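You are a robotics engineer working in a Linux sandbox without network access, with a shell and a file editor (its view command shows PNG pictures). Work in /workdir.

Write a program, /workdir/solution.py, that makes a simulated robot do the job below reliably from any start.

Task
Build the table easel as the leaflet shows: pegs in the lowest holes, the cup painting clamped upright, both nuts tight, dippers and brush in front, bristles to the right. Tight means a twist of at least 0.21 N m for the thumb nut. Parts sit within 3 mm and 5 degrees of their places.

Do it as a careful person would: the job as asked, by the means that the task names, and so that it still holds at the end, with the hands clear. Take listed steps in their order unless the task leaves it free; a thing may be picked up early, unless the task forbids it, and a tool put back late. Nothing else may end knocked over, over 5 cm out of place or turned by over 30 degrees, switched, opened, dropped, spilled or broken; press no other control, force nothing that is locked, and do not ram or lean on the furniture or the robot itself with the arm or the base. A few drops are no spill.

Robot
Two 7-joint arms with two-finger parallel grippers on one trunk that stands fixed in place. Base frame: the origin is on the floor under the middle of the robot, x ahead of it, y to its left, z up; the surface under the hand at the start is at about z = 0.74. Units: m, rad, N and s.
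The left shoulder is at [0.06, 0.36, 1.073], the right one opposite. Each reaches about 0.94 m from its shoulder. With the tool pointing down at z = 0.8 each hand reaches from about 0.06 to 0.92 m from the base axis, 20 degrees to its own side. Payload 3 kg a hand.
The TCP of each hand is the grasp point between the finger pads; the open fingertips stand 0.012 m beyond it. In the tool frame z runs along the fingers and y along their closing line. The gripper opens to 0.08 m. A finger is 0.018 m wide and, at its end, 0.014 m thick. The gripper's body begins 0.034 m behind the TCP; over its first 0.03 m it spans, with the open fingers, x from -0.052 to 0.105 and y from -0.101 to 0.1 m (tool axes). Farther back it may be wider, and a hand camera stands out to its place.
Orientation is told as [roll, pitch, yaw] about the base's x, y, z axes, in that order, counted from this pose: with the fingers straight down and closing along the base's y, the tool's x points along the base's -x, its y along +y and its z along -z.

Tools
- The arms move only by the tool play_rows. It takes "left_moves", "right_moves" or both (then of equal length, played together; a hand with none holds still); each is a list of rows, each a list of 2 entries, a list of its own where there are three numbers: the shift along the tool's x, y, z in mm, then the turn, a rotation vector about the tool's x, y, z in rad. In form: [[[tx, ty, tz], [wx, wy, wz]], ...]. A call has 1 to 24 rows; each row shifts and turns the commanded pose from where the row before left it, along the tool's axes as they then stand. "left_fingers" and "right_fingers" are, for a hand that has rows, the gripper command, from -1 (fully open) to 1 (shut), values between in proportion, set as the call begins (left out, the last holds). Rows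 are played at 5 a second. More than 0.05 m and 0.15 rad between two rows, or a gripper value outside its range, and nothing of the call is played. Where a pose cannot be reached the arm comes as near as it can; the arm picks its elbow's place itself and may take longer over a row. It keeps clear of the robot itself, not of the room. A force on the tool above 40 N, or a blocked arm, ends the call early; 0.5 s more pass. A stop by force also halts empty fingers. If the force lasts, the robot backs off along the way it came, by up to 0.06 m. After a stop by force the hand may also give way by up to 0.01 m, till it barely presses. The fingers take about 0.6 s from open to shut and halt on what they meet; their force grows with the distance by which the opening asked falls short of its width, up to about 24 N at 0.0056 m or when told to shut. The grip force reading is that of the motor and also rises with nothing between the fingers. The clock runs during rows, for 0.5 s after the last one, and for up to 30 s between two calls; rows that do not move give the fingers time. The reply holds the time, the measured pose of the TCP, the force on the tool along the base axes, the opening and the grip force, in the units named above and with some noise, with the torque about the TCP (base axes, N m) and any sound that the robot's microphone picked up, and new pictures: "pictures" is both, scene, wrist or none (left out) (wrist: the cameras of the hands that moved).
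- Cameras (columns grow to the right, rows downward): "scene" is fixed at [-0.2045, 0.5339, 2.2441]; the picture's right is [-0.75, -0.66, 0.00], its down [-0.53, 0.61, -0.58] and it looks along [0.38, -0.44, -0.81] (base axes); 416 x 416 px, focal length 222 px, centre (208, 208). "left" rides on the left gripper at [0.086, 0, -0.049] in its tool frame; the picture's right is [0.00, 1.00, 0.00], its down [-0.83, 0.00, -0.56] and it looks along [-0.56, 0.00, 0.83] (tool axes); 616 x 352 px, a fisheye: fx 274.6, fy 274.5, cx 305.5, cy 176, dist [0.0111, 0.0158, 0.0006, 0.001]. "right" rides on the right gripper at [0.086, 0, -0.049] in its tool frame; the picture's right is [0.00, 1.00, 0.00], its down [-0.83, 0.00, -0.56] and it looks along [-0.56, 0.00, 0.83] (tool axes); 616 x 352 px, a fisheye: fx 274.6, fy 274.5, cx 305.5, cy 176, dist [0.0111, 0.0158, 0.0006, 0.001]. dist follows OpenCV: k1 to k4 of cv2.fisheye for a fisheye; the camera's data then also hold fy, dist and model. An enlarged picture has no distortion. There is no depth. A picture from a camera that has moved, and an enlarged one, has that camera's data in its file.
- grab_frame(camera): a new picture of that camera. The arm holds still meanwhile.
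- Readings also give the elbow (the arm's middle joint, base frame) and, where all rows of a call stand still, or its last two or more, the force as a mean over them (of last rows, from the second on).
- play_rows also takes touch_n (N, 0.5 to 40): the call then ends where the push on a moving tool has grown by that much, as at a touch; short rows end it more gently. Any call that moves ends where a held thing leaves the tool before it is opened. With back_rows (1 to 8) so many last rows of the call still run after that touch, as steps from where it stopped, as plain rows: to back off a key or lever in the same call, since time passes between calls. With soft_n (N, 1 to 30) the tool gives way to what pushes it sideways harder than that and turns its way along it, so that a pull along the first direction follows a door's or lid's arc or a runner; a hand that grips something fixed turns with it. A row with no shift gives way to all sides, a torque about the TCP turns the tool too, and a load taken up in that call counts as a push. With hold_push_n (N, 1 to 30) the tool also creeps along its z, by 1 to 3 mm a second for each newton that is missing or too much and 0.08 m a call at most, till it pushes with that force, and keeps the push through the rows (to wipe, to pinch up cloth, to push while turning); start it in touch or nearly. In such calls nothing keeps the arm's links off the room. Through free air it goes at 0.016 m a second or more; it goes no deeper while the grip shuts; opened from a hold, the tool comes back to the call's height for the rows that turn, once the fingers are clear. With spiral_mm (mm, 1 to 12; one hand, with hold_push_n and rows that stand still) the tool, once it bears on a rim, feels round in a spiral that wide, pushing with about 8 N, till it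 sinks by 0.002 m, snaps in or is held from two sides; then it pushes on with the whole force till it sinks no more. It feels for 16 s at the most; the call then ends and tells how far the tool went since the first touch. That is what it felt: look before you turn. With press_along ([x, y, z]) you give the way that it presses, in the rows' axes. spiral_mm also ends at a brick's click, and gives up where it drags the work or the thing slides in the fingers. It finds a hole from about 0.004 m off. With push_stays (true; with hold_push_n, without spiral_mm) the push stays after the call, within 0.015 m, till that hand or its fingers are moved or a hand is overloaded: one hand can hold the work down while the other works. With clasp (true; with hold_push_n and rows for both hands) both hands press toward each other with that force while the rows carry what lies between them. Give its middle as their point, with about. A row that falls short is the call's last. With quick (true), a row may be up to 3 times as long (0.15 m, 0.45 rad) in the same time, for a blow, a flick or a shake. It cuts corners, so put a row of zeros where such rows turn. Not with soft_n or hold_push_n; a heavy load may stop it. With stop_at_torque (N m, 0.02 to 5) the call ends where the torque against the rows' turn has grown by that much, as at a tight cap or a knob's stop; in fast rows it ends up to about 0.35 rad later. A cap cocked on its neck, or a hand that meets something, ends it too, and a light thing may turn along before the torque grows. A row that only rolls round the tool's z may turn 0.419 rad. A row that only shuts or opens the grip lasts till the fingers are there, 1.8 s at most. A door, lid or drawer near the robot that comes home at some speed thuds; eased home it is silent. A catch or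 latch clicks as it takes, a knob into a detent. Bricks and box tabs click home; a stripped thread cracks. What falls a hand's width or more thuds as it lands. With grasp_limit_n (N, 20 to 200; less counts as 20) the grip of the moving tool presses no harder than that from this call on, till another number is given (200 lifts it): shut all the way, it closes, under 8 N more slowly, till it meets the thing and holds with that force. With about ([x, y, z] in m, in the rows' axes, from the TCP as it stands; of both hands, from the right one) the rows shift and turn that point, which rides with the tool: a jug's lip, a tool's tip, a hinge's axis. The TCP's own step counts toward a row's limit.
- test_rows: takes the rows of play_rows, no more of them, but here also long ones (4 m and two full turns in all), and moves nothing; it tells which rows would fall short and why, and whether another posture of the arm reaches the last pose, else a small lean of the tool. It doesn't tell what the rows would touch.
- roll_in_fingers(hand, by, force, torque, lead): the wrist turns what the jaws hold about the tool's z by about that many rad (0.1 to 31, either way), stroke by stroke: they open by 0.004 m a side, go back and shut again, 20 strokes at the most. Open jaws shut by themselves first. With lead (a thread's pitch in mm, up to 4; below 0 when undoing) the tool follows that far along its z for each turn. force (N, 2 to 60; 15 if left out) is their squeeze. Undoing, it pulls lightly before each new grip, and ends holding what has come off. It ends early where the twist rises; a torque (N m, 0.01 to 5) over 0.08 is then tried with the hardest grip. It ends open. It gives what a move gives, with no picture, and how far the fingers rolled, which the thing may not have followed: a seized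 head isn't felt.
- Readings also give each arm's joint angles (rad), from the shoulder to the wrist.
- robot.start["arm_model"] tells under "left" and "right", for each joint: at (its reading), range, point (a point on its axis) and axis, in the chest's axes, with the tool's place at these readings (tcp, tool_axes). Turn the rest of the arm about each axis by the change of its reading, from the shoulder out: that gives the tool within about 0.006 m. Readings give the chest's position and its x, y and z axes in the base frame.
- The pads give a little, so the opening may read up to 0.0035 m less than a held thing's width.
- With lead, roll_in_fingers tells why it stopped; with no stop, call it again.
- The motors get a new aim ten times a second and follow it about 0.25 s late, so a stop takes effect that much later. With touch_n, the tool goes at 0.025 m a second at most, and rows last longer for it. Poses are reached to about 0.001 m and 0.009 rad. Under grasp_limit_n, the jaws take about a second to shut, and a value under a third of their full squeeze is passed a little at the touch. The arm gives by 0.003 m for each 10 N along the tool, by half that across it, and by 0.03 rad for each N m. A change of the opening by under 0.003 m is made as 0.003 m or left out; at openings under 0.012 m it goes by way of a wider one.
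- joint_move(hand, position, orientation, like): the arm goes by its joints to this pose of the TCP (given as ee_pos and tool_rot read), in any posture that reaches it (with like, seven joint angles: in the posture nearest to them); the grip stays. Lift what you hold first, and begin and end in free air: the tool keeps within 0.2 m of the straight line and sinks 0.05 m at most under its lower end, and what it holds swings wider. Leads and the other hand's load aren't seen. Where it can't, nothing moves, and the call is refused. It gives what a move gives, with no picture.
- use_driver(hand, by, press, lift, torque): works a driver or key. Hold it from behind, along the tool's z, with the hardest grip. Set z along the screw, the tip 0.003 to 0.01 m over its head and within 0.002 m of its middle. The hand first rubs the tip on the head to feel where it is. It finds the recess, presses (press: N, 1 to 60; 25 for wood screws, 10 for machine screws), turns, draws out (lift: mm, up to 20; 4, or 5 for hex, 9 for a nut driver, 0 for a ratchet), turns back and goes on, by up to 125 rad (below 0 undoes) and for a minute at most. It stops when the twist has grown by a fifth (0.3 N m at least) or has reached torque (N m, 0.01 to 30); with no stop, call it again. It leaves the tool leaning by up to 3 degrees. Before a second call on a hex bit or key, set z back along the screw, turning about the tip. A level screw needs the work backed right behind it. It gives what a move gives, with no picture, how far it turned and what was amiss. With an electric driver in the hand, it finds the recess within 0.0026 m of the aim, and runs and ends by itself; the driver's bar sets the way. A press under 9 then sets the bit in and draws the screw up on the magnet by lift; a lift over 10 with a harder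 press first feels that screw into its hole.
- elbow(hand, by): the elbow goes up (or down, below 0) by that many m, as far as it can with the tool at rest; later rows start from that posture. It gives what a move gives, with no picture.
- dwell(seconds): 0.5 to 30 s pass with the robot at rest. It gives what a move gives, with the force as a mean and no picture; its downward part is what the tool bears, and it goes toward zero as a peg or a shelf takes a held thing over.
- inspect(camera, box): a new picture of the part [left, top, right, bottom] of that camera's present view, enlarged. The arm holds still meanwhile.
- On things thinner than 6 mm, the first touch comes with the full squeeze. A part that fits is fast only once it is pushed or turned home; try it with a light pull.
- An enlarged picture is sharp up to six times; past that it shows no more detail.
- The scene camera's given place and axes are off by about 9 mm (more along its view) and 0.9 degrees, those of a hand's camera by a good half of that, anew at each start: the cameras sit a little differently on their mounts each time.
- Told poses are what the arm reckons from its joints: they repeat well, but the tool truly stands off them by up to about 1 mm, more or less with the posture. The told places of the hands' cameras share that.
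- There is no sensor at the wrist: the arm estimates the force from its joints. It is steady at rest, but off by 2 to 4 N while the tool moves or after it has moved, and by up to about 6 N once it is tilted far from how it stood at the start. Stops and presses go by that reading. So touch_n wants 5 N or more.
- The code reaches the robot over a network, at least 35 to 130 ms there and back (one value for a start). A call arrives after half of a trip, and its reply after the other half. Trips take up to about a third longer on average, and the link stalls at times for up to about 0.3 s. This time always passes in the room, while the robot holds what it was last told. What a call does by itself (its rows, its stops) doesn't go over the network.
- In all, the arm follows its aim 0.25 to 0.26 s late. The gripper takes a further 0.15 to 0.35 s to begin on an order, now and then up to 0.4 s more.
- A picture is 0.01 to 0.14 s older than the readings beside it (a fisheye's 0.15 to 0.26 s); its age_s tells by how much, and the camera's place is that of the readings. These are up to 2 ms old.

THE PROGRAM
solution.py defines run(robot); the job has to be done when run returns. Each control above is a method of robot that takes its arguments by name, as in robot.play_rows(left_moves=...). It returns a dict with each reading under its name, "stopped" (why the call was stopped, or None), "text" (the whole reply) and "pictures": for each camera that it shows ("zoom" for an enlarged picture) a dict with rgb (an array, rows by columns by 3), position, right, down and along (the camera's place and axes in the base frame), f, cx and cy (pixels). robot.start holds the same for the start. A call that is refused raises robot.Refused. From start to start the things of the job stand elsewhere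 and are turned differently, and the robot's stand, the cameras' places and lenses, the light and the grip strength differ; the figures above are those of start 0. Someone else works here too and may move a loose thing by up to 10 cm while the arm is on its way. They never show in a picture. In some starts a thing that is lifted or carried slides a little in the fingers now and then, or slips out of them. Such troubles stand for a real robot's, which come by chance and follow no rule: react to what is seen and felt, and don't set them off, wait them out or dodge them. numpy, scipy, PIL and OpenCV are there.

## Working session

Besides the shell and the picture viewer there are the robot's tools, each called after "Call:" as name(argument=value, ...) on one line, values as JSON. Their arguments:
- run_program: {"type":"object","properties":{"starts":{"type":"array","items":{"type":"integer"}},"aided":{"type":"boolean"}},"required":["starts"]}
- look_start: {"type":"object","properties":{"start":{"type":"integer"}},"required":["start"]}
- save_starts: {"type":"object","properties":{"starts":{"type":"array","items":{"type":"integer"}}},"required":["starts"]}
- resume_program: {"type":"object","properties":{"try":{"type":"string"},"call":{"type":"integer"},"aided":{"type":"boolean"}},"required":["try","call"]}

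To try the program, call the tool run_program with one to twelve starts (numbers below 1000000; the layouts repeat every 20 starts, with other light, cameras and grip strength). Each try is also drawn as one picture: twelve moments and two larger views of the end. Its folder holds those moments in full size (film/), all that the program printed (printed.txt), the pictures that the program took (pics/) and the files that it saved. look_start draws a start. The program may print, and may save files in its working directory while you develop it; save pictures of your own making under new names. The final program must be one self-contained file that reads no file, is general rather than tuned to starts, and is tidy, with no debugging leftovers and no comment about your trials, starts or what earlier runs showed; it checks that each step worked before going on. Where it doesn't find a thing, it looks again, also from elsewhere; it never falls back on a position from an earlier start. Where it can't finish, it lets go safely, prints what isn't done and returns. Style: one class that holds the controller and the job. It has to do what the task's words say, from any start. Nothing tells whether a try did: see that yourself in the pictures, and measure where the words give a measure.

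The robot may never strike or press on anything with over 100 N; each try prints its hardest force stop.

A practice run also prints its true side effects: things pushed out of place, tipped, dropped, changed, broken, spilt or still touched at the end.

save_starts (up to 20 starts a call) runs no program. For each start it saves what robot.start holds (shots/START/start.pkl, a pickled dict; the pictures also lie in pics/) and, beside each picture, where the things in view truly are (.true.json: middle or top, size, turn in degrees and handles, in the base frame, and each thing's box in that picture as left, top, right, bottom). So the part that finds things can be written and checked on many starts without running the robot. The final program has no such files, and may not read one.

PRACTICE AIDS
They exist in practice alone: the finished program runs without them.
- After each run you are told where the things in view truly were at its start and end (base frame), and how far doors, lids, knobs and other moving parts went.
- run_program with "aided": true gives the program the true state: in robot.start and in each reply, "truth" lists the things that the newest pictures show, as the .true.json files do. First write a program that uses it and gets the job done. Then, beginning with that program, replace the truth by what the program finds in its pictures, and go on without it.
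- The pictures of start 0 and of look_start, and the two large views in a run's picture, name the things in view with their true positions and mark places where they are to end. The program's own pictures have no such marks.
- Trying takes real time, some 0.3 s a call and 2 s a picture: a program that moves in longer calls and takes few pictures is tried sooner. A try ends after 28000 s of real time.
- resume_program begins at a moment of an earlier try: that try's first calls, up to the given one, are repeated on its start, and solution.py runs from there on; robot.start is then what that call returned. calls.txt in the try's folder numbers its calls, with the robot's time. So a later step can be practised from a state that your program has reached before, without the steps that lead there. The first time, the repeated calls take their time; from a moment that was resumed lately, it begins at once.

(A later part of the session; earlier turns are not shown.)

```bash
cd /workdir && cat src/50_builder.py
```

```text
# ---------------------------------------------------------------- the job

MAT_HEIGHT, TABLE_HEIGHT = 752.0, 740.0
HOVER = 55.0
NUT_TORQUE = 0.29
TRIES = 8
PECKS = [(0, 0), (1.3, 0), (-1.3, 0), (0, 1.3), (0, -1.3)]
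CAMERA_DOUBT, MODEL_DOUBT = spread(0.8, 0.2), spread(0.1, 0.05)
STILL = [[0, 0, 0], [0, 0, 0]]


class EaselBuilder:
    """Finds the kit with the hand cameras and builds the easel in the leaflet's order.
    Whatever goes wrong in a step is raised as RuntimeError, and the step is tried afresh."""

    def __init__(self, robot):
        self.robot = robot
        self.readings = dict(robot.start)
        self.arms = {hand: self.describe_arm(hand) for hand in HANDS}
        self.parts = {item.name: Record(**vars(item), pose=None, base=None, stage='loose', lost=False, plan=None,
                                        taken_from=None, doubted=False, rolled=0.0) for item in LEAFLET}
        self.tray = None
        self.last_eye, self.shunned, self.missed = None, [], []

    def describe_arm(self, hand):
        model, picture = self.readings['arm_model'][hand], self.readings['pictures'][hand]
        sense = -np.sign(np.dot(model['axis'][6], model['tool_axes'][2]))
        points = 1000 * np.add(model['point'], self.readings['chest position'])
        shoulder = points[1]
        return Record(points=points, axes=unit(np.array(model['axis'])), joints=np.array(model['at']), sense=sense,
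                      first=self.told(hand), shoulder=shoulder, middle=sense * np.degrees(np.mean(model['range'][6])),
                      lens=inverse(self.told(hand)) @ self.told_camera(picture), picture=picture,
                      park=frame(shoulder * (1, 1.12, 1) + (350, 0, 50)) @ DOWN,
                      aim=self.told(hand), lens_error=np.eye(4), tilt=np.eye(3), held=None)

    # ------------------------------------------------------------ readings and plain moves

    def call(self, control, **arguments):
        try:
            reply = getattr(self.robot, control)(**arguments)
        except self.robot.Refused as refusal:
            raise RuntimeError(f'{control} was refused: {refusal}') from refusal
        self.readings.update(reply)
        for hand, arm in self.arms.items():
            if arm.held:
                self.check_grip(hand)
        return reply

    def told(self, hand):
        turn = Rotation.from_euler('xyz', self.readings[f'{hand}_tool_rot']).as_matrix()
        return frame(1000 * np.array(self.readings[f'{hand}_ee_pos']), turn) @ DOWN

    @staticmethod
    def told_camera(picture):
        axes = Rotation.from_matrix(np.c_[picture['right'], picture['down'], picture['along']])
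        return frame(1000 * np.array(picture['position']), axes.as_matrix())

    def tool(self, hand):
        told = self.told(hand)
        return frame(told[:3, 3], self.arms[hand].tilt @ told[:3, :3])

    def opening(self, hand):
        return 1000 * self.readings[f'{hand}_width']

    def force(self, hand):
        return np.array(self.readings[f'{hand}_contact_force'])

    def play(self, hand, legs, **options):
        """Moves through legs of (pose, longest step); tells why it was stopped, or None."""
        arm = self.arms[hand]
        legs = [(frame(pose[:3, 3], arm.tilt.T @ pose[:3, :3]), stride) for pose, stride in legs]
        rows = rows_through(arm.aim, legs)
        for first in range(0, len(rows), 24):
            stopped = self.call('play_rows', **{f'{hand}_moves': rows[first:first + 24]}, **options)['stopped']
            if stopped:
                arm.aim = self.told(hand)
                return stopped
        arm.aim = legs[-1][0]
        return None

    def move(self, hand, poses, stride=45.0, **options):
        """A move on which nothing should be met."""
        self.arrive(hand, poses[-1], self.play(hand, [(pose, stride) for pose in (*poses, poses[-1])], **options))

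    def slide(self, hand, legs, **options):
        """Like play, but by legs of (shift from where the tool truly stands, longest step)."""
        arm = self.arms[hand]
        start = frame(arm.aim[:3, 3], arm.tilt @ arm.aim[:3, :3])
        return self.play(hand, [(moved(start, by), stride) for by, stride in legs], **options)

    def arrive(self, hand, goal, stopped):
        short = np.linalg.norm((self.tool(hand) - goal)[:3, 3])
        if stopped or short > 1.5:
            self.arms[hand].aim = self.told(hand)
        if stopped or short > 6:
            raise RuntimeError(f'the {hand} hand did not get there ({stopped or "it fell short"})')

    @staticmethod
    def fingers(hand, opening):
        return {f'{hand}_fingers': float(np.clip(1 - 2 * opening / OPEN, -1, 1))}

    def set_fingers(self, hand, opening):
        self.call('play_rows', **{f'{hand}_moves': [STILL]}, **self.fingers(hand, opening))

    # ------------------------------------------------------------ where things are

    def base_pose(self, base):
        return np.eye(4) if base is None else self.tool(base) if base in HANDS else self.place(base)

    def place(self, name):
        return self.base_pose(self.parts[name].base) @ self.parts[name].pose

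    def set_place(self, name, pose, base):
        """base: the hand or the part that it moves with, or None."""
        self.parts[name].base, self.parts[name].pose = base, inverse(self.base_pose(base)) @ pose

    def bodies(self, without=()):
        """Pose and blocks of the tray and of every part whose place is known."""
        known = [(self.place(name), part.kind.model.blocks) for name, part in self.parts.items()
                 if part.pose is not None and name not in without]
        return known + ([] if self.tray is None else [(self.tray, TRAY.blocks)])

    def hand_bodies(self, hand):
        tool = self.tool(hand)
        return [(tool, HAND_BLOCKS), (tool, finger_blocks(self.opening(hand))), (tool @ CAMERA_MOUNT, 1.3 * CAMERA_BLOCKS)]

    def obstacles(self, without=()):
        room = (shift(900, -300, MAT_HEIGHT) if self.tray is None else self.tray, ROOM_BLOCKS)
        return np.vstack([solids(*body)[0] for body in [room, *self.bodies(without)]])

    def arm_room(self, hand, tool=None, margin=20):
        """The room that an arm takes with its tool at a pose; if none is given, once it has made way."""
        arm = self.arms[hand]
        tools = (tool if tool is not None else self.tool(hand) if arm.held else arm.park)[None]
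        return np.vstack([arm_solids(arm, tools, margin)[0], solids(tools, finger_blocks(self.opening(hand)), margin / 2)[0]])

    def surroundings(self, hand, names):
        """What a hand has to keep clear of while it works on these parts."""
        return np.vstack([self.obstacles(names), self.arm_room(OTHER[hand])])

    # ------------------------------------------------------------ finding a way

    def free_room(self, hand, tools, fixed):
        """The least gap of the arm, its fingers and its load at each of the tool poses."""
        arm = self.arms[hand]
        moving = [arm_solids(arm, tools), solids(tools, finger_blocks(self.opening(hand) if arm.held else OPEN))]
        if arm.held:
            part = self.parts[arm.held]
            moving.append(solids(tools @ part.pose, part.kind.model.blocks))
        return clearance(np.hstack(moving), fixed)

    def ways(self, hand, goal):
        """Poses to pass, and chains of their numbers from the tool (0) to the goal (1), the shortest first.
        A chain's first and last legs are straight, the others go by the joints."""
        arm, poses, chains = self.arms[hand], [self.tool(hand), goal], [(0, 0, 1, 1)]
        for height in range(820, 1400, 50):
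            first = len(poses)
            poses += [moved(pose, max(height - pose[2, 3], 0) * Z + pull * unit((arm.shoulder - pose[:3, 3]) * (1, 1, 0)))
                      for pose in (poses[0], goal) for pull in (0, 70, 160)]
            poses.append(moved(arm.park, (height - arm.park[2, 3]) * Z))
            for up, down in itertools.product((0, first, first + 1, first + 2), (1, first + 3, first + 4, first + 5)):
                chains += [(0, up, down, 1), (0, up, first + 6, down, 1)]
        poses = np.array(poses)
        return poses, sorted(set(chains), key=lambda chain: 25 * len(set(chain)) + np.linalg.norm(
            np.diff(poses[list(chain), :3, 3], axis=0), axis=1).sum())

    def route(self, hand, goal):
        """The poses and joint angles of the shortest free chain to the goal, or None."""
        arm, other = self.arms[hand], OTHER[hand]
        fixed = np.vstack([self.obstacles([arm.held]), self.arm_room(other, self.tool(other))])
        poses, chains = self.ways(hand, goal)
        joints, room = joints_for(arm, poses), self.free_room(hand, poses, fixed)
        most_strain = max(1.05, strain(arm, poses[:2]).max() + 0.05)
        usable = (strain(arm, poses) < most_strain) & ((room > 10) | (np.arange(len(poses)) < 2))

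        @functools.cache
        def spare(start, end, straight):
            """The least room on a leg; near the ends of the way it need be no more than there."""
            if straight:
                tools = glide(poses[start], poses[end], 12)
            else:
                tools = forward(arm, glide(joints[start], joints[end], 0.03))[0]
                if tools[:, 2, 3].min() < min(poses[[start, end], 2, 3]) - 30:
                    return 0.0
            if strain(arm, tools).max() > most_strain:
                return 0.0
            from_ends = np.linalg.norm(tools[:, None, :3, 3] - poses[:2, :3, 3], axis=2)
            gaps = self.free_room(hand, tools, fixed)
            return np.where(gaps < (room[:2] - 1 + from_ends / 8).min(1), gaps, np.maximum(gaps, 25)).min()

        for wanted, chain in itertools.product((25, 10), chains):
            if usable[list(chain)].all() and all(spare(*leg, k in (0, len(chain) - 2)) >= wanted
                                                 for k, leg in enumerate(zip(chain, chain[1:])) if leg[0] != leg[1]):
                return poses[list(chain)], joints[list(chain)]
        return None

    def follow(self, hand, poses, joints):
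        arm = self.arms[hand]
        if not np.allclose(poses[0], poses[1]):
            self.move(hand, [poses[1]], 30)
        for pose, angles in zip(poses[2:-1], joints[2:-1]):
            turn = Rotation.from_matrix(arm.tilt.T @ (pose @ DOWN)[:3, :3]).as_euler('xyz')
            reply = self.call('joint_move', hand=hand, position=list(pose[:3, 3] / 1000), orientation=list(turn),
                              like=list(angles))
            arm.aim = self.told(hand)
            self.arrive(hand, pose, reply['stopped'])
        if not np.allclose(poses[-2], poses[-1]):
            self.move(hand, [poses[-1]], 30)

    def travel(self, hand, goal):
        """Goes to a pose through free air; the other hand makes way if it has to."""
        other = OTHER[hand]
        near = self.free_room(hand, goal[None], self.arm_room(other, self.tool(other)))[0] < 10
        way = None if near and not self.arms[other].held else self.route(hand, goal)
        if way is None and not self.arms[other].held and not self.parked(other):
            aside = self.route(other, self.arms[other].park)
            if aside:
                self.follow(other, *aside)
            way = self.route(hand, goal)
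        if way is None:
            raise RuntimeError(f'no free way for the {hand} hand')
        self.follow(hand, *way)
        if not self.arms[hand].held and self.opening(hand) < OPEN - 4:
            self.set_fingers(hand, OPEN)

    def parked(self, hand):
        return np.linalg.norm((self.tool(hand) - self.arms[hand].park)[:3, 3]) < 20

    # ------------------------------------------------------------ looking

    def view_of(self, hand, picture):
        arm, tool = self.arms[hand], self.tool(hand)
        mount = inverse(self.told(hand)) @ self.told_camera(picture)
        image = cv2.GaussianBlur(np.sqrt(np.asarray(picture['rgb'], np.float32) / 255), (0, 0), 0.7)
        return Record(by=hand, image=image, camera=tool @ mount @ arm.lens_error, f=picture['f'], dist=picture.get('dist'),
                      centre=np.array([picture['cx'], picture['cy']]) - 0.5, grain=0.015,
                      hand=(tool, finger_blocks(self.opening(hand)) + [[-2], [2]]),
                      other=self.hand_bodies(OTHER[hand]))

    def snap(self, hand, points=None):
        """A picture; given points, one that is enlarged round them."""
        if points is not None:
            whole = self.view_of(hand, self.arms[hand].picture)
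            lens = self.tool(hand) @ self.arms[hand].lens @ self.arms[hand].lens_error
            pixels, size = project(whole, carry(inverse(lens), points)), np.array(whole.image.shape[1::-1])
            low, high = np.clip([pixels.min(0), pixels.max(0)], 0, size)
            half = np.minimum(np.maximum((high - low) / 2 + 8, 50), size / 2)
            if half.max() < 220:
                middle = np.clip((low + high) / 2, half, size - half)
                reply = self.call('inspect', camera=hand, box=[int(edge) for edge in (*(middle - half), *(middle + half))])
                return coarser(self.view_of(hand, reply['pictures']['zoom']), points.mean(0))
        return self.view_of(hand, self.call('grab_frame', camera=hand)['pictures'][hand])

    def sees(self, hand, points):
        arm = self.arms[hand]
        whole = self.view_of(hand, arm.picture)
        return in_picture(whole, project(whole, carry(inverse(self.tool(hand) @ arm.lens), points))).all()

    def viewpoints(self, hand, points, distances, elevations, without=(), room=20):
        """Reachable, free tool poses whose camera is aimed at the points, and the share of them that each sees."""
        arm, middle = self.arms[hand], points.mean(0)
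        tools = np.array([frame(middle) @ spin(Z, yaw) @ spin(Y, elevation) @ frame(turn=np.c_[Y, Z, X])
                          @ shift(z=-distance) @ inverse(arm.lens)
                          for yaw, elevation, distance in itertools.product(range(0, 360, 15), elevations, distances)])
        tools = tools[strain(arm, tools) < 0.8]
        tools = tools[self.free_room(hand, tools, self.surroundings(hand, [arm.held])) >= room]
        screens = self.bodies(without)
        if self.arms[OTHER[hand]].held:
            screens += self.hand_bodies(OTHER[hand])
        eyes = np.repeat((tools @ arm.lens)[:, :3, 3], len(points), 0)
        targets = np.tile(points, (len(tools), 1))
        blocked = np.any([hidden(carry(inverse(pose), targets), carry(inverse(pose), eyes), blocks)
                          for pose, blocks in screens], 0)
        return tools, 1 - blocked.reshape(len(tools), len(points)).mean(1)

    def look(self, points, distances, elevations, without=(), margin=0.0, doubt=9 * np.eye(3), unlike=()):
        """Takes a free hand to where its camera sees the points well, and so that least of the doubt about them is left."""
        middle, choices = points.mean(0), []
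        for hand in (hand for hand in HANDS if not self.arms[hand].held):
            arm = self.arms[hand]
            tools, seen = self.viewpoints(hand, points, distances, elevations, without)
            eyes = (tools @ arm.lens)[:, :3, 3]
            cost = (10 * (1 - seen) + 4 * np.log(np.trace(left_after(doubt, eyes, middle), axis1=1, axis2=2))
                    + strain(arm, tools) + np.abs(twist(arm, tools) - twist(arm, self.tool(hand)[None])) / 120
                    + np.linalg.norm((tools - self.tool(hand))[:, :3, 3], axis=1) / 400)
            for eye in [view.camera[:3, 3] for view in unlike] + self.shunned:
                cost += 8 * (unit(middle - eyes) @ unit(middle - eye) > 0.95)
            choices += zip(cost, itertools.repeat(hand), tools)
        for _, hand, tool in sorted(choices, key=lambda choice: choice[0])[:16:3]:
            with contextlib.suppress(RuntimeError):
                self.travel(hand, tool)
                self.last_eye = (tool @ self.arms[hand].lens)[:3, 3]
                return self.snap(hand, around(points, margin))
        raise RuntimeError('there is no place to look from')

    def extent(self, name, margin=0.0):
        return carry(self.place(name), corners(self.parts[name].kind.model.bounds + [[-margin], [margin]]))

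    def observe(self, names, doubt, view):
        """Corrects the places of parts from a view, which is allowed a small error of its own.
        doubt: their joint covariance. Gives the parts that were seen and the doubt that is left."""
        places, seen = [self.place(name) for name in names], set()
        information = np.linalg.inv(block_diag(doubt, CAMERA_DOUBT))
        evidence = np.zeros(len(information))
        for i, (name, place) in enumerate(zip(names, places)):
            own = slice(6 * i, 6 * i + 6)
            found = fit(self.parts[name].kind.model, place, [view], doubt[own, own] + spread(1.2, 0.4),
                        view.other + self.bodies([name]))
            if found.share < 0.53:
                continue
            seen.add(name)
            camera = inverse(place) @ view.camera
            size = np.linalg.norm(found.points.std(0))
            depth = np.r_[(0.003 + 0.25 / size) * (camera[:3, 3] - found.points.mean(0)), 0, 0, 0]
            blur = np.linalg.inv(9 * np.eye(6) + found.information @ (np.outer(depth, depth) + MODEL_DOUBT))
            link = np.zeros((6, len(information)))
            link[:, own], link[:, -6:] = np.eye(6), adjoint(camera)
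            information += link.T @ blur @ found.information @ link
            evidence += link.T @ blur @ found.evidence
        doubt = np.linalg.inv(information)
        for name, place, change in zip(names, places, (doubt @ evidence).reshape(-1, 6)):
            self.set_place(name, place @ nudge(change), self.parts[name].base)
        return seen, doubt[:-6, :-6]

    def detect(self, model, rests, yaws, view, centre, reach, doubt, cover=()):
        """The best fit of a model anywhere within reach of centre."""
        guesses = [guess for rest in rests for guess in search(model, rest, yaws, view, centre, reach)]
        return sorted((fit(model, guess, [view], doubt, cover) for guess in guesses), key=lambda found: -found.score)

    # ------------------------------------------------------------ getting to know the place

    def calibrate(self, hand):
        """Finds how the camera sits on the hand, and the hand's tilt, from views of the foot."""
        arm, foot, sights = self.arms[hand], self.parts['foot'], []
        if foot.lost:
            self.seek('foot')
        foot.lost = True
        tools, _ = self.viewpoints(hand, self.extent('foot'), (290,), (35, 50, 65, 80), ['foot'], room=40)
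        chosen = [int(np.argmin(np.linalg.norm(tools - self.tool(hand), axis=(1, 2))))]
        while len(chosen) < 6:
            apart = np.linalg.norm(tools[:, None, :3, :3] - tools[chosen, :3, :3], axis=(2, 3))
            chosen.append(int(np.argmax(apart.min(1))))
        tools = tools[chosen]
        order = np.argsort(twist(arm, tools) * np.sign(arm.middle))
        for tool in tools[order[::-1]]:
            self.travel(hand, tool)
            view = self.snap(hand, self.extent('foot', 15))
            found = fit(FOOT, self.place('foot'), [view], spread(10, 1.5), view.other)
            if found.share > 0.62:
                sights.append((self.told(hand), inverse(view.camera) @ found.pose))
        if len(sights) < 5:
            raise RuntimeError(f'the {hand} camera did not see the foot often enough')
        rough = levelled(self.place('foot'), MAT_HEIGHT)
        usual = np.r_[sizes(6, 0.8), sizes((30, 30, 1.5), (0.05, 0.05, 5)), np.full(3, 0.007)]

        def misfit(errors):
            tilt = Rotation.from_rotvec(errors[12:]).as_matrix()
            return np.hstack([as_six(inverse(rough @ nudge(errors[6:12])) @ frame(told[:3, 3], tilt @ told[:3, :3])
                                     @ arm.lens @ nudge(errors[:6]) @ sight) / sizes(0.3, 0.08)
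                              for told, sight in sights] + [errors / usual])

        solution = least_squares(misfit, np.zeros(15), x_scale=usual, loss='soft_l1', f_scale=2)
        if np.abs(solution.fun[:-15]).max() > 8:
            raise RuntimeError(f'the views of the {hand} camera disagree')
        arm.lens_error, arm.tilt = nudge(solution.x[:6]), Rotation.from_rotvec(solution.x[12:]).as_matrix()
        self.set_place('foot', rough @ nudge(solution.x[6:12]), None)
        foot.lost = False
        return solution

    def find_tray(self, view):
        best = self.detect(TRAY, [shift(z=MAT_HEIGHT)], range(-15, 16), view, np.array([870.0, -280, 0]),
                           (130, 220), spread(8, 1.5))[0]
        if best.share > 0.55:
            self.set_tray(best.pose)
        return best.share > 0.55

    def set_tray(self, pose):
        self.tray = levelled(pose, MAT_HEIGHT)
        for name, part in self.parts.items():
            if part.holder is not None:
                self.set_place(name, self.tray @ part.holder, None)

    def taken(self, name, place, view):
        """Whether another part is known to be where the view seems to show this one."""
        eye, middle = view.camera[:3, 3], carry(place, [self.parts[name].kind.model.bounds.mean(0)])
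        others = self.bodies([other for other, part in self.parts.items() if name in (other, part.base)])[:-1]
        return any(hidden(carry(inverse(pose), middle + 15 * unit(middle - eye)), carry(inverse(pose), eye), blocks)[0]
                   for pose, blocks in others)

    def settled(self, model, place):
        """A part lies level unless it is tipped over the edge of the mat."""
        on_tray, over_mat = inverse(self.tray) @ place, TRAY.blocks[0] + [[0, 0, -300], [0, 0, 300]]
        if within(carry(on_tray, around(model.bounds.mean(0)[None], 6)), over_mat).all():
            return levelled(place, MAT_HEIGHT)
        return place if within(carry(on_tray, model.edges[:, 0]), over_mat).any() else levelled(place, TABLE_HEIGHT)

    def find_loose(self, name, view, centre, reach):
        """Searches a view for a part that lies on the mat, on the table or across the mat's edge."""
        sort, model, finds = self.parts[name].kind, self.parts[name].kind.model, []
        yaws = range(0, 360 // len(sort.alike), 3) if len(sort.alike) < 3 else [0]
        doubt = spread((5, 5, 3), (8, 3, 2)) if len(yaws) > 1 else spread((2, 2, 1.5), 1)
        tipped = [shift(z=MAT_HEIGHT - 2) @ spin(Y, tip) for tip in (-20, -10, 10, 20) if len(yaws) > 1]
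        for rests in ([shift(z=MAT_HEIGHT)], [shift(z=TABLE_HEIGHT), *tipped]):
            more = self.detect(model, rests, yaws, view, centre, reach, doubt, view.other)
            if len(sort.alike) == 1:
                more += [fit(model, found.pose @ spin(Z, 180), [view], doubt, view.other) for found in more[:2]]
            finds += [found for found in more if found.score > 0.56 and not self.taken(name, found.pose, view)]
            if any(found.score > 0.7 for found in finds):
                break
        if finds:
            self.set_place(name, self.settled(model, max(finds, key=lambda found: found.score).pose), None)
        return bool(finds)

    def scan(self, name, start):
        """Searches the table for a part, patch by patch, beginning round a point."""
        patches = [carry(self.tray, (x, y, 0)) for x in (-270, -90) for y in range(-120, 800, 210)]
        start = np.r_[start[:2], MAT_HEIGHT]
        radius, views = 120 + np.abs(self.parts[name].kind.model.bounds[:, :2]).max(), []
        for centre in [start, start, *sorted(patches, key=lambda patch: np.linalg.norm(patch - start))]:
            area = centre + corners(box(-radius, radius, -radius, radius, 0, 0))
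            with contextlib.suppress(RuntimeError):
                views.append(self.look(area, (380,), (65, 75), self.parts, unlike=views[-1:]))
                if self.find_loose(name, views[-1], centre, 130):
                    return
        raise RuntimeError(f'the {name} was not found')

    def find_at(self, name, guess, doubt):
        """Looks whether a part is about where it is guessed to be."""
        model = self.parts[name].kind.model
        view = self.look(carry(guess, corners(model.bounds)), (260, 340), (30, 45, 60), [name], 35)
        found = fit(model, guess, [view], doubt, view.other + self.bodies([name]))
        if found.score > 0.58:
            self.set_place(name, found.pose, None)
        return found.score > 0.58

    def seek(self, name):
        """Finds a part again: at its seat or in its holder if it was last known near them, or else on the table."""
        part, last = self.parts[name], self.place(name)

        def near(place):
            return np.linalg.norm((last - place)[:2, 3]) < 40

        if part.on and part.plan and near(self.seat(part)) and self.find_at(name, self.seat(part), spread(5, 3)):
            self.set_place(name, self.place(name), 'foot')
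            part.stage = 'set' if self.offset(name) < 3 + np.linalg.norm(part.short[:3, 3]) else 'loose'
        else:
            holder = None if part.holder is None else self.tray @ part.holder
            if holder is None or not near(holder) or not self.find_at(name, holder, spread(4, 4)):
                self.scan(name, last[:3, 3])
            part.stage = part.stage if name == 'foot' else 'loose'
        part.lost = False

    def find_all(self, names, view, reach):
        for name in names:
            centre = carry(self.tray, (*self.parts[name].loose, 0))
            if not self.find_loose(name, view, centre, reach):
                self.scan(name, centre)

    def find_mat_and_foot(self):
        for aside in ((0, 0, 0), (-80, 0, 30), (0, -100, 30), (0, 100, 30)):
            self.move('right', [moved(self.arms['right'].first, aside)])
            if self.find_tray(self.snap('right')):
                return self.find_all(['foot'], self.snap('left'), (200, 260))
        raise RuntimeError('the mat was not found')

    def find_the_rest(self):
        small = self.look(carry(self.tray, corners(box(-285, 35, -130, 150, 0, 0))), (380,), (55, 65), self.parts)
        if not self.find_tray(small):
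            raise RuntimeError('the mat was not found again')
        view = self.snap(small.by, carry(self.tray, corners(box(-230, -110, -130, 150, 0, 30))))
        self.find_all(('right nut', 'left nut', 'right dipper', 'left dipper'), view, 110)
        view = self.look(carry(self.tray, corners(box(-360, -40, 430, 800, 0, 0))), (380,), (65, 75), self.parts)
        self.find_all(('ledge', 'clamp', 'rail'), view, 160)
        self.set_tray(fit(TRAY, self.tray, [small, view], spread((2, 2, 0.5), (0.05, 0.05, 0.5))).pose)

    def survey(self):
        self.persist(self.find_mat_and_foot)
        for hand in ('right', 'left'):
            self.persist(self.calibrate, hand)
        self.persist(self.find_the_rest)
#MORE#


def run(robot):
    EaselBuilder(robot).run()
```

```bash
cd /workdir && cat src/60_plan.py src/62_handle.py
```

```text
    # ------------------------------------------------------------ choosing a grip

    def effort(self, hand, runs, opening, fixed):
        """The cost of each run of tool poses: infinite where it is out of reach or has no room."""
        arm, length = self.arms[hand], runs.shape[1]
        worst = strain(arm, runs.reshape(-1, 4, 4)).reshape(-1, length).max(1)
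        cost, reached = np.full(len(runs), np.inf), worst <= 1
        if reached.any():
            tools = runs[reached].reshape(-1, 4, 4)
            room = np.minimum(clearance(arm_solids(arm, tools), fixed, 14),
                              5 * clearance(solids(tools, finger_blocks(opening)), fixed, 3)).reshape(-1, length).min(1)
            cost[reached] = np.where(room > 2, 6 * worst[reached] ** 2 + (14 - room) ** 2 / 12, np.inf)
        return cost + np.abs(twist(arm, runs[:, 0]) + arm.middle) / 200

    def taking(self, hand, name, grip, fixed):
        """The cost of taking a part with a grip, the tool's pose for it, and the like turn of the part that it holds."""
        sort = self.parts[name].kind
        askew = np.array([shift(z=grip.depth) @ spin(X, lean) @ shift(z=-grip.depth) for lean in sort.leans])
        tools = ((self.place(name) @ sort.alike @ grip.pose)[:, None] @ askew).reshape(-1, 4, 4)
        runs = np.stack([tools, tools @ shift(z=-25), tools @ shift(z=-HOVER), moved(tools, self.way_out(name))], 1)
        cost = self.effort(hand, runs, grip.opening, fixed) + np.tile(np.abs(sort.leans) / 2, len(sort.alike))
        for missed in self.missed:
            cost += 10 * (np.linalg.norm((tools - missed)[:, :3, 3], axis=1) < 8)
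        return cost.min(), tools[np.argmin(cost)], sort.alike[np.argmin(cost) // len(askew)]

    def giving(self, hand, name, grip, target, fixed):
        """The cost of setting a part at a target with a grip, and which of its like turns is best for that."""
        alike, goal = self.parts[name].kind.alike, self.seat(target) @ target.short
        tools, away = goal @ alike @ grip.pose, goal[:3, :3] @ (target.entry + 25 * unit(target.entry))
        runs = np.stack([moved(tools, share * away) for share in (0, 0.25, 0.5, 1)], 1)
        cost = self.effort(hand, runs, grip.opening, fixed)
        return cost.min(), alike[np.argmin(cost)]

    def way_out(self, name):
        """The shift that frees a part from its seat or its holder, or lifts it."""
        part, place = self.parts[name], self.place(name)
        if part.base in self.parts:
            return place[:3, :3] @ (part.short[:3, 3] + part.entry + 10 * unit(part.entry))
        if part.holder is not None and np.linalg.norm((place - self.tray @ part.holder)[:3, 3]) < 8:
            return place[:3, :3] @ part.kind.draw
        return 30 * Z

    def plan(self, name, target, without=()):
        """The best hand and grip to take a part from where it is to a target, or None."""
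        fixed = {hand: self.surroundings(hand, [name, *without]) for hand in HANDS}
        best = Record(cost=np.inf)
        for hand, grip in itertools.product(HANDS, sorted(self.parts[name].kind.grips, key=lambda grip: grip.cost)):
            if grip.cost < best.cost:
                cost, tool, like = self.taking(hand, name, grip, fixed[hand])
                if grip.cost + cost < best.cost:
                    more, turn = self.giving(hand, name, grip, target, fixed[hand])
                    if grip.cost + cost + more < best.cost:
                        best = Record(cost=grip.cost + cost + more, name=name, target=target, hand=hand, grip=grip,
                                      tool=tool, like=like, turn=turn, attempts=0)
        return best if best.cost < np.inf else None

    def seat(self, target):
        """Where a part belongs, from where the parts that are to carry it now are."""
        if len(target.on) < 2:
            return self.base_pose(target.on[0] if target.on else None) @ target.seat
        feet, tops = (np.array([carry(self.place(post), height * Z) for post in target.on]) for height in (0, 215))
        up = unit(tops.mean(0) - feet.mean(0))
        return frames([feet.mean(0)], [unit(np.cross(tops[1] - tops[0], up))], [up])[0] @ target.seat

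    @contextlib.contextmanager
    def supposing(self):
        """Places that are set within it are forgotten afterwards."""
        kept = [(part, part.pose, part.base) for part in self.parts.values()]
        yield
        for part, pose, base in kept:
            part.pose, part.base = pose, base

    def rehearse(self):
        """The cost of the rest of the job."""
        total = 0.0
        with self.supposing():
            for name, part in self.parts.items():
                if part.stage != 'done':
                    plan = self.plan(name, part)
                    total += plan.cost if plan else 40 if part.holder is None else 100
                    self.set_place(name, self.seat(part), None)
        return total

    def room_at(self, name, places):
        """How far a part would be from the holders and the other parts at each of the places on the mat."""
        others = [*self.bodies([name])[:-1], (self.tray, TRAY.blocks[1:])]
        return clearance(solids(np.array(places), self.parts[name].kind.model.blocks),
                         np.vstack([solids(*body)[0] for body in others]), 25)

    def choose_site(self):
        """Chooses the free place on the mat where the arms can build the easel most easily."""
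        sites = [self.tray @ shift(-215, y) @ spin(Z, yaw) for y in range(270, 390, 20) for yaw in (0, 15, 30)]
        costs = []
        for site, gap in zip(sites, self.room_at('foot', sites)):
            self.parts['foot'].seat = site
            costs.append(self.rehearse() + (25 - gap) / 3 if gap > 5 else np.inf)
        if min(costs) == np.inf:
            raise RuntimeError('there is no room to build the easel')
        self.parts['foot'].seat = sites[np.argmin(costs)]

    def free_spots(self, name):
        """Targets on the mat where a part can be set aside, the nearest first."""
        sort, foot = self.parts[name].kind, self.parts['foot']
        yaws = range(0, 360 // len(sort.alike), 30)
        spots = [self.tray @ shift(x, y) @ spin(Z, yaw) @ sort.rests[0]
                 for x, y, yaw in itertools.product(range(-260, -20, 40), range(-110, 720, 40), yaws)]
        spots = [spot for spot in spots if within(carry(inverse(self.tray) @ spot, corners(sort.model.bounds)),
                                                  TRAY.blocks[0] + [[-10, -10, 0], [10, 10, 300]]).all()]
        with self.supposing():
            if foot.stage != 'done':
                self.set_place('foot', foot.seat, None)
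            room = self.room_at(name, spots)
        spots = [spot for spot, gap in zip(spots, np.minimum(room, self.room_at(name, spots))) if gap > 24]
        spots.sort(key=lambda spot: np.linalg.norm((spot - self.place(name))[:3, 3]))
        return [target((), spot, 10 * Z, slack=15) for spot in spots]

    def detour(self, name):
        """A plan to set the part, or one that is in its way, down elsewhere so that it can be put in its seat from there."""
        part = self.parts[name]
        in_the_way = [other for other, neighbour in self.parts.items()
                      if other != name and neighbour.stage == 'loose' and self.plan(name, part, [other])]
        for other in [*in_the_way, name]:
            spots, plans = self.free_spots(other), []
            for spot in spots[::len(spots) // 60 + 1]:
                plan = len(plans) < 12 and self.plan(other, spot)
                if plan:
                    with self.supposing():
                        self.set_place(other, spot.seat, None)
                        if self.plan(name, part):
                            plans.append((plan.cost + self.rehearse(), plan))
            if plans:
                return min(plans, key=lambda item: item[0])[1]
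        part.lost = True
        raise RuntimeError(f'no hand can bring the {name} to its seat')

    # ------------------------------------------------------------ taking and setting down

    def take(self, plan):
        name, hand, grip = plan.name, plan.hand, plan.grip
        part, way_out = self.parts[name], self.way_out(name)
        self.set_place(name, self.place(name) @ plan.like, part.base)
        on_part = inverse(self.place(name)) @ plan.tool
        self.travel(hand, plan.tool @ shift(z=-HOVER))
        resting = spread((2.5, 2.5, 0.7), (1, 1, 1.5), frame(turn=self.place(name)[:3, :3].T))
        part.lost = True
        if not self.observe([name], resting, self.snap(hand, self.extent(name, 12)))[0]:
            raise RuntimeError(f'the {name} is not where it was')
        tool = self.place(name) @ on_part
        for opening in (grip.opening, grip.width + 4):
            self.move(hand, [tool @ shift(z=-30)], 15, **self.fingers(hand, opening))
            if not self.play(hand, [(tool, 4), (tool, 4)], touch_n=7):
                break
        else:
            self.missed.append(tool)
            self.move(hand, [tool @ shift(z=-HOVER)], 15)
            raise RuntimeError(f'the fingers met something beside the {name}')
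        self.set_fingers(hand, 0)
        if not -4.5 < self.opening(hand) - grip.width < 5:
            self.set_fingers(hand, grip.opening)
            self.move(hand, [tool @ shift(z=-HOVER)], 15)
            raise RuntimeError(f'the {name} is not between the fingers')
        off = as_six(inverse(self.tool(hand)) @ self.place(name) @ grip.pose)
        place = self.place(name)
        part.taken_from = part if part.base else target((), place, place[:3, :3].T @ way_out, slack=12)
        self.arms[hand].held, part.plan, part.stage, part.lost = name, plan, 'held', False
        part.base, part.pose = hand, nudge(off * (1, 0, 1, 0, 1, 0)) @ inverse(grip.pose)
        self.move(hand, [moved(tool, way_out)], 4)

    def check_grip(self, hand):
        """Raises if the part that a hand should hold is gone."""
        name = self.arms[hand].held
        if self.opening(hand) < 0.6 * self.parts[name].plan.grip.width - 1:
            self.let_go(name, self.place(name), None, 'loose')
            self.parts[name].lost = True
            self.arms[hand].aim = self.told(hand)
            raise RuntimeError(f'the {name} slipped out of the fingers')

    def let_go(self, name, place, base, stage):
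        part = self.parts[name]
        self.arms[part.plan.hand].held, part.stage = None, stage
        self.set_place(name, place, base)

    def gap_doubt(self, names, doubt, points):
        """The doubt (3 x 3) about where points of the first part are, counted from the nearest of the others."""
        places, total = [self.place(name) for name in names], 0
        for point in points:
            link = np.zeros((3, len(names), 6))
            others = sorted(range(1, len(names)), key=lambda i: np.linalg.norm(places[i][:3, 3] - point))
            for i, sign in zip([0, *others], (1, -1)):
                link[:, i] = sign * adjoint(moved(places[i], -point))[:3]
            total = total + link.reshape(3, -1) @ doubt @ link.reshape(3, -1).T
        return total / len(points)

    def sight(self, plan, goal):
        """Looks at a held part and at what is to carry it in the same pictures, till it is sure how they lie."""
        name, on = plan.name, plan.target.on
        part, names = self.parts[name], [name, *on]
        doubt = block_diag(spread((2, 0.7, 2), (0.2, 2, 0.4), inverse(part.pose)) * plan.attempts ** 2,
                           *(spread((1.5, 1.5, 0.5), (0.1, 0.1, 0.5) if other == 'foot' else (0.6, 0.6, 0.15)) for other in on))
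        joints, way = carry(self.place(name), part.kind.joints), unit(goal[:3, :3] @ part.entry)
        points, views, seen = np.vstack([joints, carry(goal, part.kind.joints)]), [], set()
        if self.sees(plan.hand, points):
            seen, doubt = self.observe(names, doubt, self.snap(plan.hand, around(points, 30)))
        for _ in range(4):
            gap = self.gap_doubt(names, doubt, joints)
            if len(seen) == len(names) and np.trace(gap) - 0.8 * way @ gap @ way < (0.5 + 0.15 * len(views)) ** 2:
                return
            views.append(self.look(points, (170, 240, 320, 400), (15, 30, 45, 60), names, 45, gap, views))
            more, doubt = self.observe(names, doubt, views[-1])
            seen |= more
        if len(seen) < len(names):
            self.parts['foot'].lost = not seen.issuperset(on)
            raise RuntimeError(f'the {min(set(names) - seen)} is not where it should be')

    def goal(self, plan, height=0.0):
        """Where a held part is to be when it is so far before the place where it is let go."""
        return self.seat(plan.target) @ plan.target.short @ frame(height * unit(plan.target.entry)) @ plan.turn

    def way_to(self, plan, height):
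        return carry(self.goal(plan, height) - self.place(plan.name), self.parts[plan.name].kind.joints.mean(0))

    def height(self, plan):
        way = self.way_to(plan, 0)
        return way @ (way - self.way_to(plan, 1))

    def line_up(self, plan):
        """Brings a held part to just before what is to carry it."""
        part, hand, length = self.parts[plan.name], plan.hand, np.linalg.norm(plan.target.entry)
        self.travel(hand, self.goal(plan, length + 25) @ inverse(part.pose))
        self.move(hand, [self.goal(plan, length + 10) @ inverse(part.pose)], 5)
        if plan.target.on:
            self.sight(plan, self.goal(plan, length))
        self.move(hand, [self.goal(plan, length + 8) @ inverse(part.pose)], 3)

    def enter(self, plan):
        """Feels the way in; where the part meets a rim, it tries again a little to the side. Tells whether it got in."""
        name, hand, target = plan.name, plan.hand, plan.target
        length, held = np.linalg.norm(target.entry), self.parts[name].pose
        inside = max(length - 5, 0) if target.press else 0
        across = self.goal(plan)[:3, :3] @ np.array([np.roll(unit(target.entry), k) for k in (1, 2)]).T
        for aside in PECKS:
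            self.set_place(name, moved(self.tool(hand) @ held, across @ aside), hand)
            self.slide(hand, [(self.way_to(plan, length + 4), 2)] * 2)
            if not self.slide(hand, [(self.way_to(plan, inside), 1)], touch_n=6) or self.height(plan) < target.slack:
                return True
        self.parts[name].pose = held
        return False

    def put(self, plan):
        name, hand, target = plan.name, plan.hand, plan.target
        length, way_to = np.linalg.norm(target.entry), functools.partial(self.way_to, plan)
        plan.attempts += 1
        self.line_up(plan)
        free = self.force(hand)
        if self.enter(plan) and target.press:
            near = min(self.height(plan), 3)
            self.slide(hand, [(way_to(near), 4.5), (way_to(-2 - 0.5 * target.press), 1)], touch_n=target.press)
        left = self.height(plan)
        if left > target.slack:
            self.slide(hand, [(way_to(length + 10), 4)])
            raise RuntimeError(f'the {name} stopped {left:.0f} mm short')
        self.ease(hand, unit(way_to(1) - way_to(0)), free)
        clear = way_to(length + 25)
        stage = 'set' if target is self.parts[name] else 'loose'
        if target.on:
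            self.let_go(name, self.place(name) @ inverse(plan.turn), 'foot', stage)
        else:
            self.let_go(name, target.seat, None, stage)
        self.set_fingers(hand, plan.grip.opening)
        self.slide(hand, [(clear, 10)])
        self.arms[hand].aim = self.told(hand)

    def put_back(self, plan):
        """Sets a held part down where it was taken."""
        plan.target, plan.turn = self.parts[plan.name].taken_from, np.eye(4)
        self.put(plan)

    def ease(self, hand, back, free):
        """Backs off till the force on the tool is about what it was in free air."""
        for _ in range(3):
            push = (self.force(hand) - free) @ back
            if push < 4:
                return
            self.slide(hand, [(0.3 * push * back, 2)] * 2)

    def push(self, name, spot, pitches):
        """Pushes a part along the x axis of spot with the tips of the shut fingers, till they are at that spot."""
        tools = np.array([spot @ spin(Z, yaw) @ spin(Y, -pitch) @ DOWN @ shift(7.5, 0, -10.5)
                          for yaw in (0, 10, -10) for pitch in pitches])
        runs = np.stack([moved(tools, -back * spot[:3, 0]) for back in (0, 20)], 1)
        costs = {hand: self.effort(hand, runs, 0, self.surroundings(hand, [name])) + np.arange(len(tools)) / 3
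                 + np.linalg.norm((self.tool(hand) - spot)[:3, 3]) / 60 for hand in HANDS}
        hand = min(HANDS, key=lambda hand: costs[hand].min())
        if costs[hand].min() == np.inf:
            raise RuntimeError(f'there is no room to push the {name}')
        end, before = runs[np.argmin(costs[hand])]
        self.travel(hand, before @ shift(z=-45))
        self.set_fingers(hand, 0)
        self.move(hand, [before], 10)
        self.slide(hand, [((end - self.tool(hand))[:3, 3], 1.5)] * 2, touch_n=12)
        self.move(hand, [before, before @ shift(z=-45)], 10)

    def review(self, name, doubt):
        """Looks at a part that has been let go, and at what carries it."""
        part, names, views = self.parts[name], [name, *self.parts[name].on], []
        edges = part.kind.model.edges
        points = carry(self.place(name), edges[::len(edges) // 30, 0])
        doubt = block_diag(doubt, *[spread(1, (0.4, 0.8, 0.2))] * len(part.on))
        for _ in range(3):
            views.append(self.look(points, (260, 340), (15, 30, 45), [name], 35, self.gap_doubt(names, doubt, points), views))
            if name in self.observe(names, doubt, views[-1])[0]:
                return
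        part.lost = True
        raise RuntimeError(f'the {name} is not where it was put')

    def offset(self, name):
        """How far a part is from its seat."""
        part = self.parts[name]
        return np.linalg.norm(carry(self.place(name) - self.seat(part), part.kind.joints.mean(0)))
```

```bash
cd /workdir && cat src/64_steps.py dev/tail.py; cat dev/x.py; cat /tmp/t1.py
```

```text
    # ------------------------------------------------------------ the steps of the leaflet

    def straighten_painting(self):
        """The painting leans forward in its groove; under the clamp it stays as it is pushed."""
        for further in np.arange(4) * 1.2:
            self.review('painting', spread((1, 1, 0.7), (0.3, 2.5, 0.3)))
            lean = np.degrees(as_six(inverse(self.place('foot')) @ self.place('painting'))[4])
            if lean > -2:
                return
            upright = self.place('painting') @ spin(Y, -1.2 - lean)
            self.push('painting', upright @ shift(further - 2, 0, 95), (42, 46, 38, 50))
            self.set_place('painting', upright, 'foot')
        raise RuntimeError('the painting does not stay upright')

    def tighten(self, name):
        """Runs a nut down its stud. The hand sinks and strays a little as it rolls, so it is set right between the calls."""
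        part = self.parts[name]
        grip = part.kind.grips[0]
        choices = {hand: self.giving(hand, name, grip, part, self.surroundings(hand, [name])) for hand in HANDS}
        hand = min(HANDS, key=lambda hand: choices[hand][0])
        self.travel(hand, self.seat(part) @ part.short @ choices[hand][1] @ grip.pose @ shift(z=-35))
        if not self.observe([name], spread((1.5, 1.5, 0.3), 0.5), self.snap(hand, self.extent(name, 12)))[0]:
            self.review(name, spread((2, 2, 3), 1))
        axis = self.place(name)[:3, 3] * (1, 1, 0) + self.seat(part)[2, 3] * Z
        while True:
            over = axis + (25 - min(part.rolled / (2 * np.pi), 6)) * Z
            self.move(hand, [frame(over) @ spin(Z, heading(self.tool(hand))) @ DOWN], 5, **self.fingers(hand, grip.opening))
            reply = self.call('roll_in_fingers', hand=hand, by=17, force=15, lead=1,
                              torque=NUT_TORQUE if part.rolled < 50 else 0.85 * NUT_TORQUE)
            part.rolled, self.arms[hand].aim = part.rolled + reply['fingers rolled'], self.told(hand)
            if reply['stopped'] or part.rolled > 70:
                break
        self.move(hand, [moved(self.tool(hand), 35 * Z)], 10)
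        if 'torque asked' not in (reply['stopped'] or ''):
            raise RuntimeError(f'the {name} does not get tight')

    def finish(self, name):
        """Does what is left to do once a part has been let go at its seat, and checks that it sits there."""
        part = self.parts[name]
        if part.kind.model is PEG:
            self.push(name, self.seat(part) @ shift(PEG.bounds[0, 0] + 0.5), (35, 30, 40))
        if part.kind.model is NUT:
            self.tighten(name)
        if part.on:
            self.set_place(name, self.seat(part), 'foot')
        if part.kind.model is CLAMP:
            self.straighten_painting()
        self.review(name, spread(2, (1, 2, 1)) if part.on else spread((2, 2, 0.5), (0.1, 0.1, 1)))
        if part.on and self.offset(name) > 3:
            if part.doubted and part.kind.model is not PEG and part.kind.model is not NUT:
                part.stage = 'loose'
            part.doubted = not part.doubted
            raise RuntimeError(f'the {name} seems to sit {self.offset(name):.0f} mm off')
        part.stage = 'done'

    def install(self, name):
        """Takes a part on from whatever stage it has reached."""
        part = self.parts[name]
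        while part.stage != 'done':
            lost = [other for other in self.parts if self.parts[other].lost]
            held = [self.parts[arm.held].plan for arm in self.arms.values() if arm.held]
            if lost:
                self.seek(lost[0])
            elif held and held[0].attempts < 3:
                self.put(held[0])
            elif held:
                self.put_back(held[0])
            elif part.stage == 'loose':
                self.take(self.plan(name, part) or self.detour(name))
            else:
                self.finish(name)

    def persist(self, step, *arguments):
        """Tries a step several times, avoiding the viewpoints and grips that have failed."""
        self.shunned, self.missed = [], []
        for tries_left in reversed(range(TRIES)):
            try:
                return step(*arguments)
            except RuntimeError as trouble:
                if not tries_left:
                    raise
                print(f'Trying again: {trouble}.')
                self.shunned += [] if self.last_eye is None else [self.last_eye]

    def withdraw(self):
        """Sets down what is still held and takes the hands away from the work."""
        for arm in self.arms.values():
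            if arm.held:
                self.put_back(self.parts[arm.held].plan)
        for hand, arm in self.arms.items():
            self.travel(hand, arm.park)

    def run(self):
        try:
            self.survey()
            self.choose_site()
            for name in self.parts:
                self.persist(self.install, name)
            self.persist(self.straighten_painting)
            print('The easel is built.')
        except RuntimeError as trouble:
            undone = [name for name, part in self.parts.items() if part.stage != 'done']
            print(f'Giving up: {trouble}. Not done: {", ".join(undone) or "the painting upright"}.')
        with contextlib.suppress(RuntimeError):
            self.persist(self.withdraw)


# ======================================================== development only
import pickle, os, glob, traceback
np.set_printoptions(precision=2, suppress=True, linewidth=200)
DEV = Record(calls=0, n=0, t0=time.time(), quiet=False)
def show(T): return f"{T[:3,3]} {Rotation.from_matrix(T[:3,:3]).as_euler('xyz',degrees=True)}"
_print = print
def log(*a):
    with open('log.txt', 'a') as f: _print(f'[{DEV.calls}]', *a, file=f)
def say(*a): log(*a); _print(f'[{DEV.calls}]', *a)
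class Proxy:
    def __init__(s, robot): s.r = robot; s.start = robot.start; s.Refused = robot.Refused
    def __getattr__(s, k):
        def f(**kw):
            r = getattr(s.r, k)(**kw); DEV.calls += 1
            for l in r['text'].split('\n'):
                if l and not l.startswith(('left_','right_','time_s','chest','left joints','right joints','taken','every row')) and 'times; it has' not in l: log('   >>', k, l[:300])
            if r.get('stopped'): log('   STOP', r['stopped'][:200])
            return r
        return f
_snap = EaselBuilder.snap
def snap(self, hand, points=None):
    v = _snap(self, hand, points); v.n = DEV.n; DEV.n += 1
    d = dict(vars(v)); d['image'] = (v.image * 255).round().astype(np.uint8); d['fits'] = []; d['call'] = DEV.calls
    v.dump = d; pickle.dump(d, open(f'v{v.n:03d}.pkl', 'wb'))
    return v
EaselBuilder.snap = snap
_fit = fit
def fit(model, guess, views, doubt, cover=(), search=True):
    r = _fit(model, guess, views, doubt, cover, search)
    name = [k for k, m in globals().items() if m is model][0]
    for v in views:
        if hasattr(v, 'dump'):
            v.dump['fits'].append(dict(name=name, guess=guess, pose=r.pose, score=r.score, share=r.share, doubt=doubt, cover=list(cover), count=len(r.points)))
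            pickle.dump(v.dump, open(f'v{v.n:03d}.pkl', 'wb'))
            if not DEV.quiet: log(f'   fit v{v.n} {name} share {r.share:.2f} score {r.score:.2f} n {len(r.points)} change', as_six(inverse(guess) @ r.pose) * [1, 1, 1, 57.3, 57.3, 57.3])
    return r
def wrap(name, before=None, after=None):
    f = getattr(EaselBuilder, name, None)
    if f is None: return
    def g(self, *a, **k):
        if before: before(self, *a, **k)
        r = f(self, *a, **k)
        if after: after(self, r, *a, **k)
        return r
    setattr(EaselBuilder, name, g)
def save(self, tag):
    d = {k: v for k, v in vars(self).items() if k != 'robot'}
    pickle.dump((d, DEV.calls, DEV.n), open(f'state_{DEV.calls:04d}.pkl', 'wb'))
    log(f'=== STATE {tag} robot time {self.readings["time_s"]} real {time.time() - DEV.t0:.0f}')
def restore(robot, runid, call):
    self = EaselBuilder.__new__(EaselBuilder)
    d, DEV.calls, DEV.n = pickle.load(open(glob.glob(f'/workdir/runs/{runid}*/state_{call:04d}.pkl')[0], 'rb'))
    vars(self).update(d); self.robot = Proxy(robot); self.readings.update(robot.start)
    site = self.parts['foot'].seat
    for item in LEAFLET: vars(self.parts[item.name]).update(vars(item))
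    self.parts['foot'].seat = site
    for a in self.arms.values(): a.park = frame(a.shoulder * (1, 1.12, 1) + (350, 0, 50)) @ DOWN
    return self
def quiet(v): DEV.quiet = v
wrap('detect', lambda s, *a, **k: quiet(True), lambda s, r, *a, **k: (quiet(False), log('   detect', np.array([f.score for f in r[:6]]))))
wrap('calibrate', None, lambda s, r, h: log('calib', h, r.x[:3], r.x[3:6] * 1000, 'tilt', r.x[12:] * 1000, 'foot', show(s.place('foot')), 'res', np.abs(r.fun[:-15]).reshape(-1, 6).max(0)))
wrap('find_loose', None, lambda s, r, n, *a, **k: log('found', n, show(s.place(n)) if r else 'NOT'))
wrap('find_tray', None, lambda s, r, *a: log('tray', r and show(s.tray)))
wrap('observe', None, lambda s, r, n, d, v: [log('   obs', k, show(s.place(k))) for k in n])
wrap('gap_doubt', None, lambda s, r, n, d, p: log('   gap', np.sqrt(np.diag(r)), 'off', as_six(inverse(s.seat(s.parts[n[0]])) @ s.place(n[0]))[:3]) if len(n) > 1 else 0)
def ori(p,yaw=0,pitch=0,roll=0): return frame(p)@spin(Z,yaw)@spin(X,roll)@spin(Y,-pitch)@DOWN
_play = EaselBuilder.play
def play(self, hand, legs, **o):
    r = _play(self, hand, legs, **o)
    if legs[-1][1] < 16:
        d = as_six(inverse(legs[-1][0]) @ self.tool(hand))
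        log(f'   play {hand} {o} to', legs[-1][0][:3, 3], 'err', (self.tool(hand) - legs[-1][0])[:3, 3], d[3:] * 1000, 'F', np.array(self.readings[hand + '_contact_force']), f'w {self.opening(hand):.1f}')
    return r
EaselBuilder.play = play
wrap('set_fingers', None, lambda s, r, h, o: log('   fingers', h, o, s.opening(h), s.readings[h + '_grasp_force'], 'F', np.array(s.readings[h + '_contact_force'])))
wrap('take', lambda s, p: log('TAKE', p.name, p.hand, f'{p.cost:.1f}', show(p.tool @ DOWN), 'opening', p.grip.opening))
wrap('put', lambda s, p: log('PUT', p.name))
wrap('choose_site', None, lambda s, r: (log('site', show(inverse(s.tray) @ s.parts['foot'].seat), show(s.parts['foot'].seat)), save(s, 'survey')))
wrap('install', None, lambda s, r, n, *a, **k: (log('  off seat', as_six(inverse(s.seat(s.parts[n])) @ s.place(n)) * [1, 1, 1, 57.3, 57.3, 57.3]) if s.parts[n].on else 0, save(s, n)))
def swivel(b, hand):
    arm = b.arms[hand]; t = b.told(hand); st = posture(arm, t[None, :3, 3], t[None, :3, 2])
    e = np.array(b.readings[hand + '_elbow']) * 1000
    return f"{hand} tcp {t[:3,3].round()} tw {twist(arm, t[None])[0]:.0f} lean {st.lean[0]:.2f} elbow {e.round()} side {(e - arm.shoulder) @ st.side[0]:.0f} q {np.array(b.readings[hand + '_joint angles'])} t {b.readings['time_s']}"
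wrap('follow', None, lambda s, r, h, p, j: log('   went', [tuple(x) for x in p[1:-1, :3, 3].round().astype(int).tolist()], swivel(s, h), 'dq', np.abs(np.array(s.readings[h + '_joint angles']) - j[-1]).max().round(2)))
def steps(robot, runid, call, names, prep=None):
    if runid: b = restore(robot, runid, call)
    else:
        b = EaselBuilder(Proxy(robot)); b.survey(); b.choose_site()
    if prep: prep(b)
    try:
        for n in names: b.persist(b.install, n)
    except Exception:
        log(traceback.format_exc()[-900:]); save(b, 'crash')
    return b
_slide = EaselBuilder.slide
def slide(self, hand, legs, **o):
    p = self.tool(hand)[:3, 3].copy(); EaselBuilder.play = _play
    try: r = _slide(self, hand, legs, **o)
    finally: EaselBuilder.play = play
    log(f'   slide {hand} {o} by', legs[-1][0], 'left', p + legs[-1][0] - self.tool(hand)[:3, 3], 'F', np.array(self.readings[hand + '_contact_force']), f'w {self.opening(hand):.1f}')
    return r
EaselBuilder.slide = slide

def sight_before(s, p, g): DEV.held = s.parts[p.name].pose.copy()
def sight_after(s, r, p, g):
    d = as_six(frame(p.grip.pose[:3, 3] * 0) @ s.parts[p.name].pose @ inverse(DEV.held)) * [1, 1, 1, 57.3, 57.3, 57.3]
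    log('   INHAND', p.name, d)
wrap('sight', sight_before, sight_after)
wrap('seek', lambda s, n: log('SEEK', n, show(s.place(n))), lambda s, r, n: log('   sought', n, s.parts[n].stage, show(s.place(n))))
def print(*a, **k):
    if a and isinstance(a[0], str) and a[0].startswith(('Trying again', 'Giving up')):
        say('!!!', *a)
        import sys
        fr = sys._getframe(1)
        if 'self' in fr.f_locals: save(fr.f_locals['self'], 'trouble')
    else: say(*a)
def whole(robot): EaselBuilder(Proxy(robot)).run()
def onward(robot, runid, call, prep=None):
    b = restore(robot, runid, call); b.survey = b.choose_site = lambda: None
    if prep: prep(b)
    global save
    _save = save
    def save(self, tag):
        k = {n: vars(self).pop(n) for n in ('survey', 'choose_site')}; _save(self, tag); vars(self).update(k)
    b.run()
def run(robot): whole(robot)
import sys
exec(open('/workdir/dev/fake.py').read())
for s in eval(sys.argv[1]):
    b=fake(s);t=time.time();b.choose_site();site=b.parts['foot'].seat;t=time.time()-t
    out=dry(b,site)
    print(s,show(inverse(b.tray)@site),'t%.0f'%t,' '.join(f"{p.hand[0]}{p.cost:.0f}" if p else 'NONE' for p in out.values()),flush=True)
```

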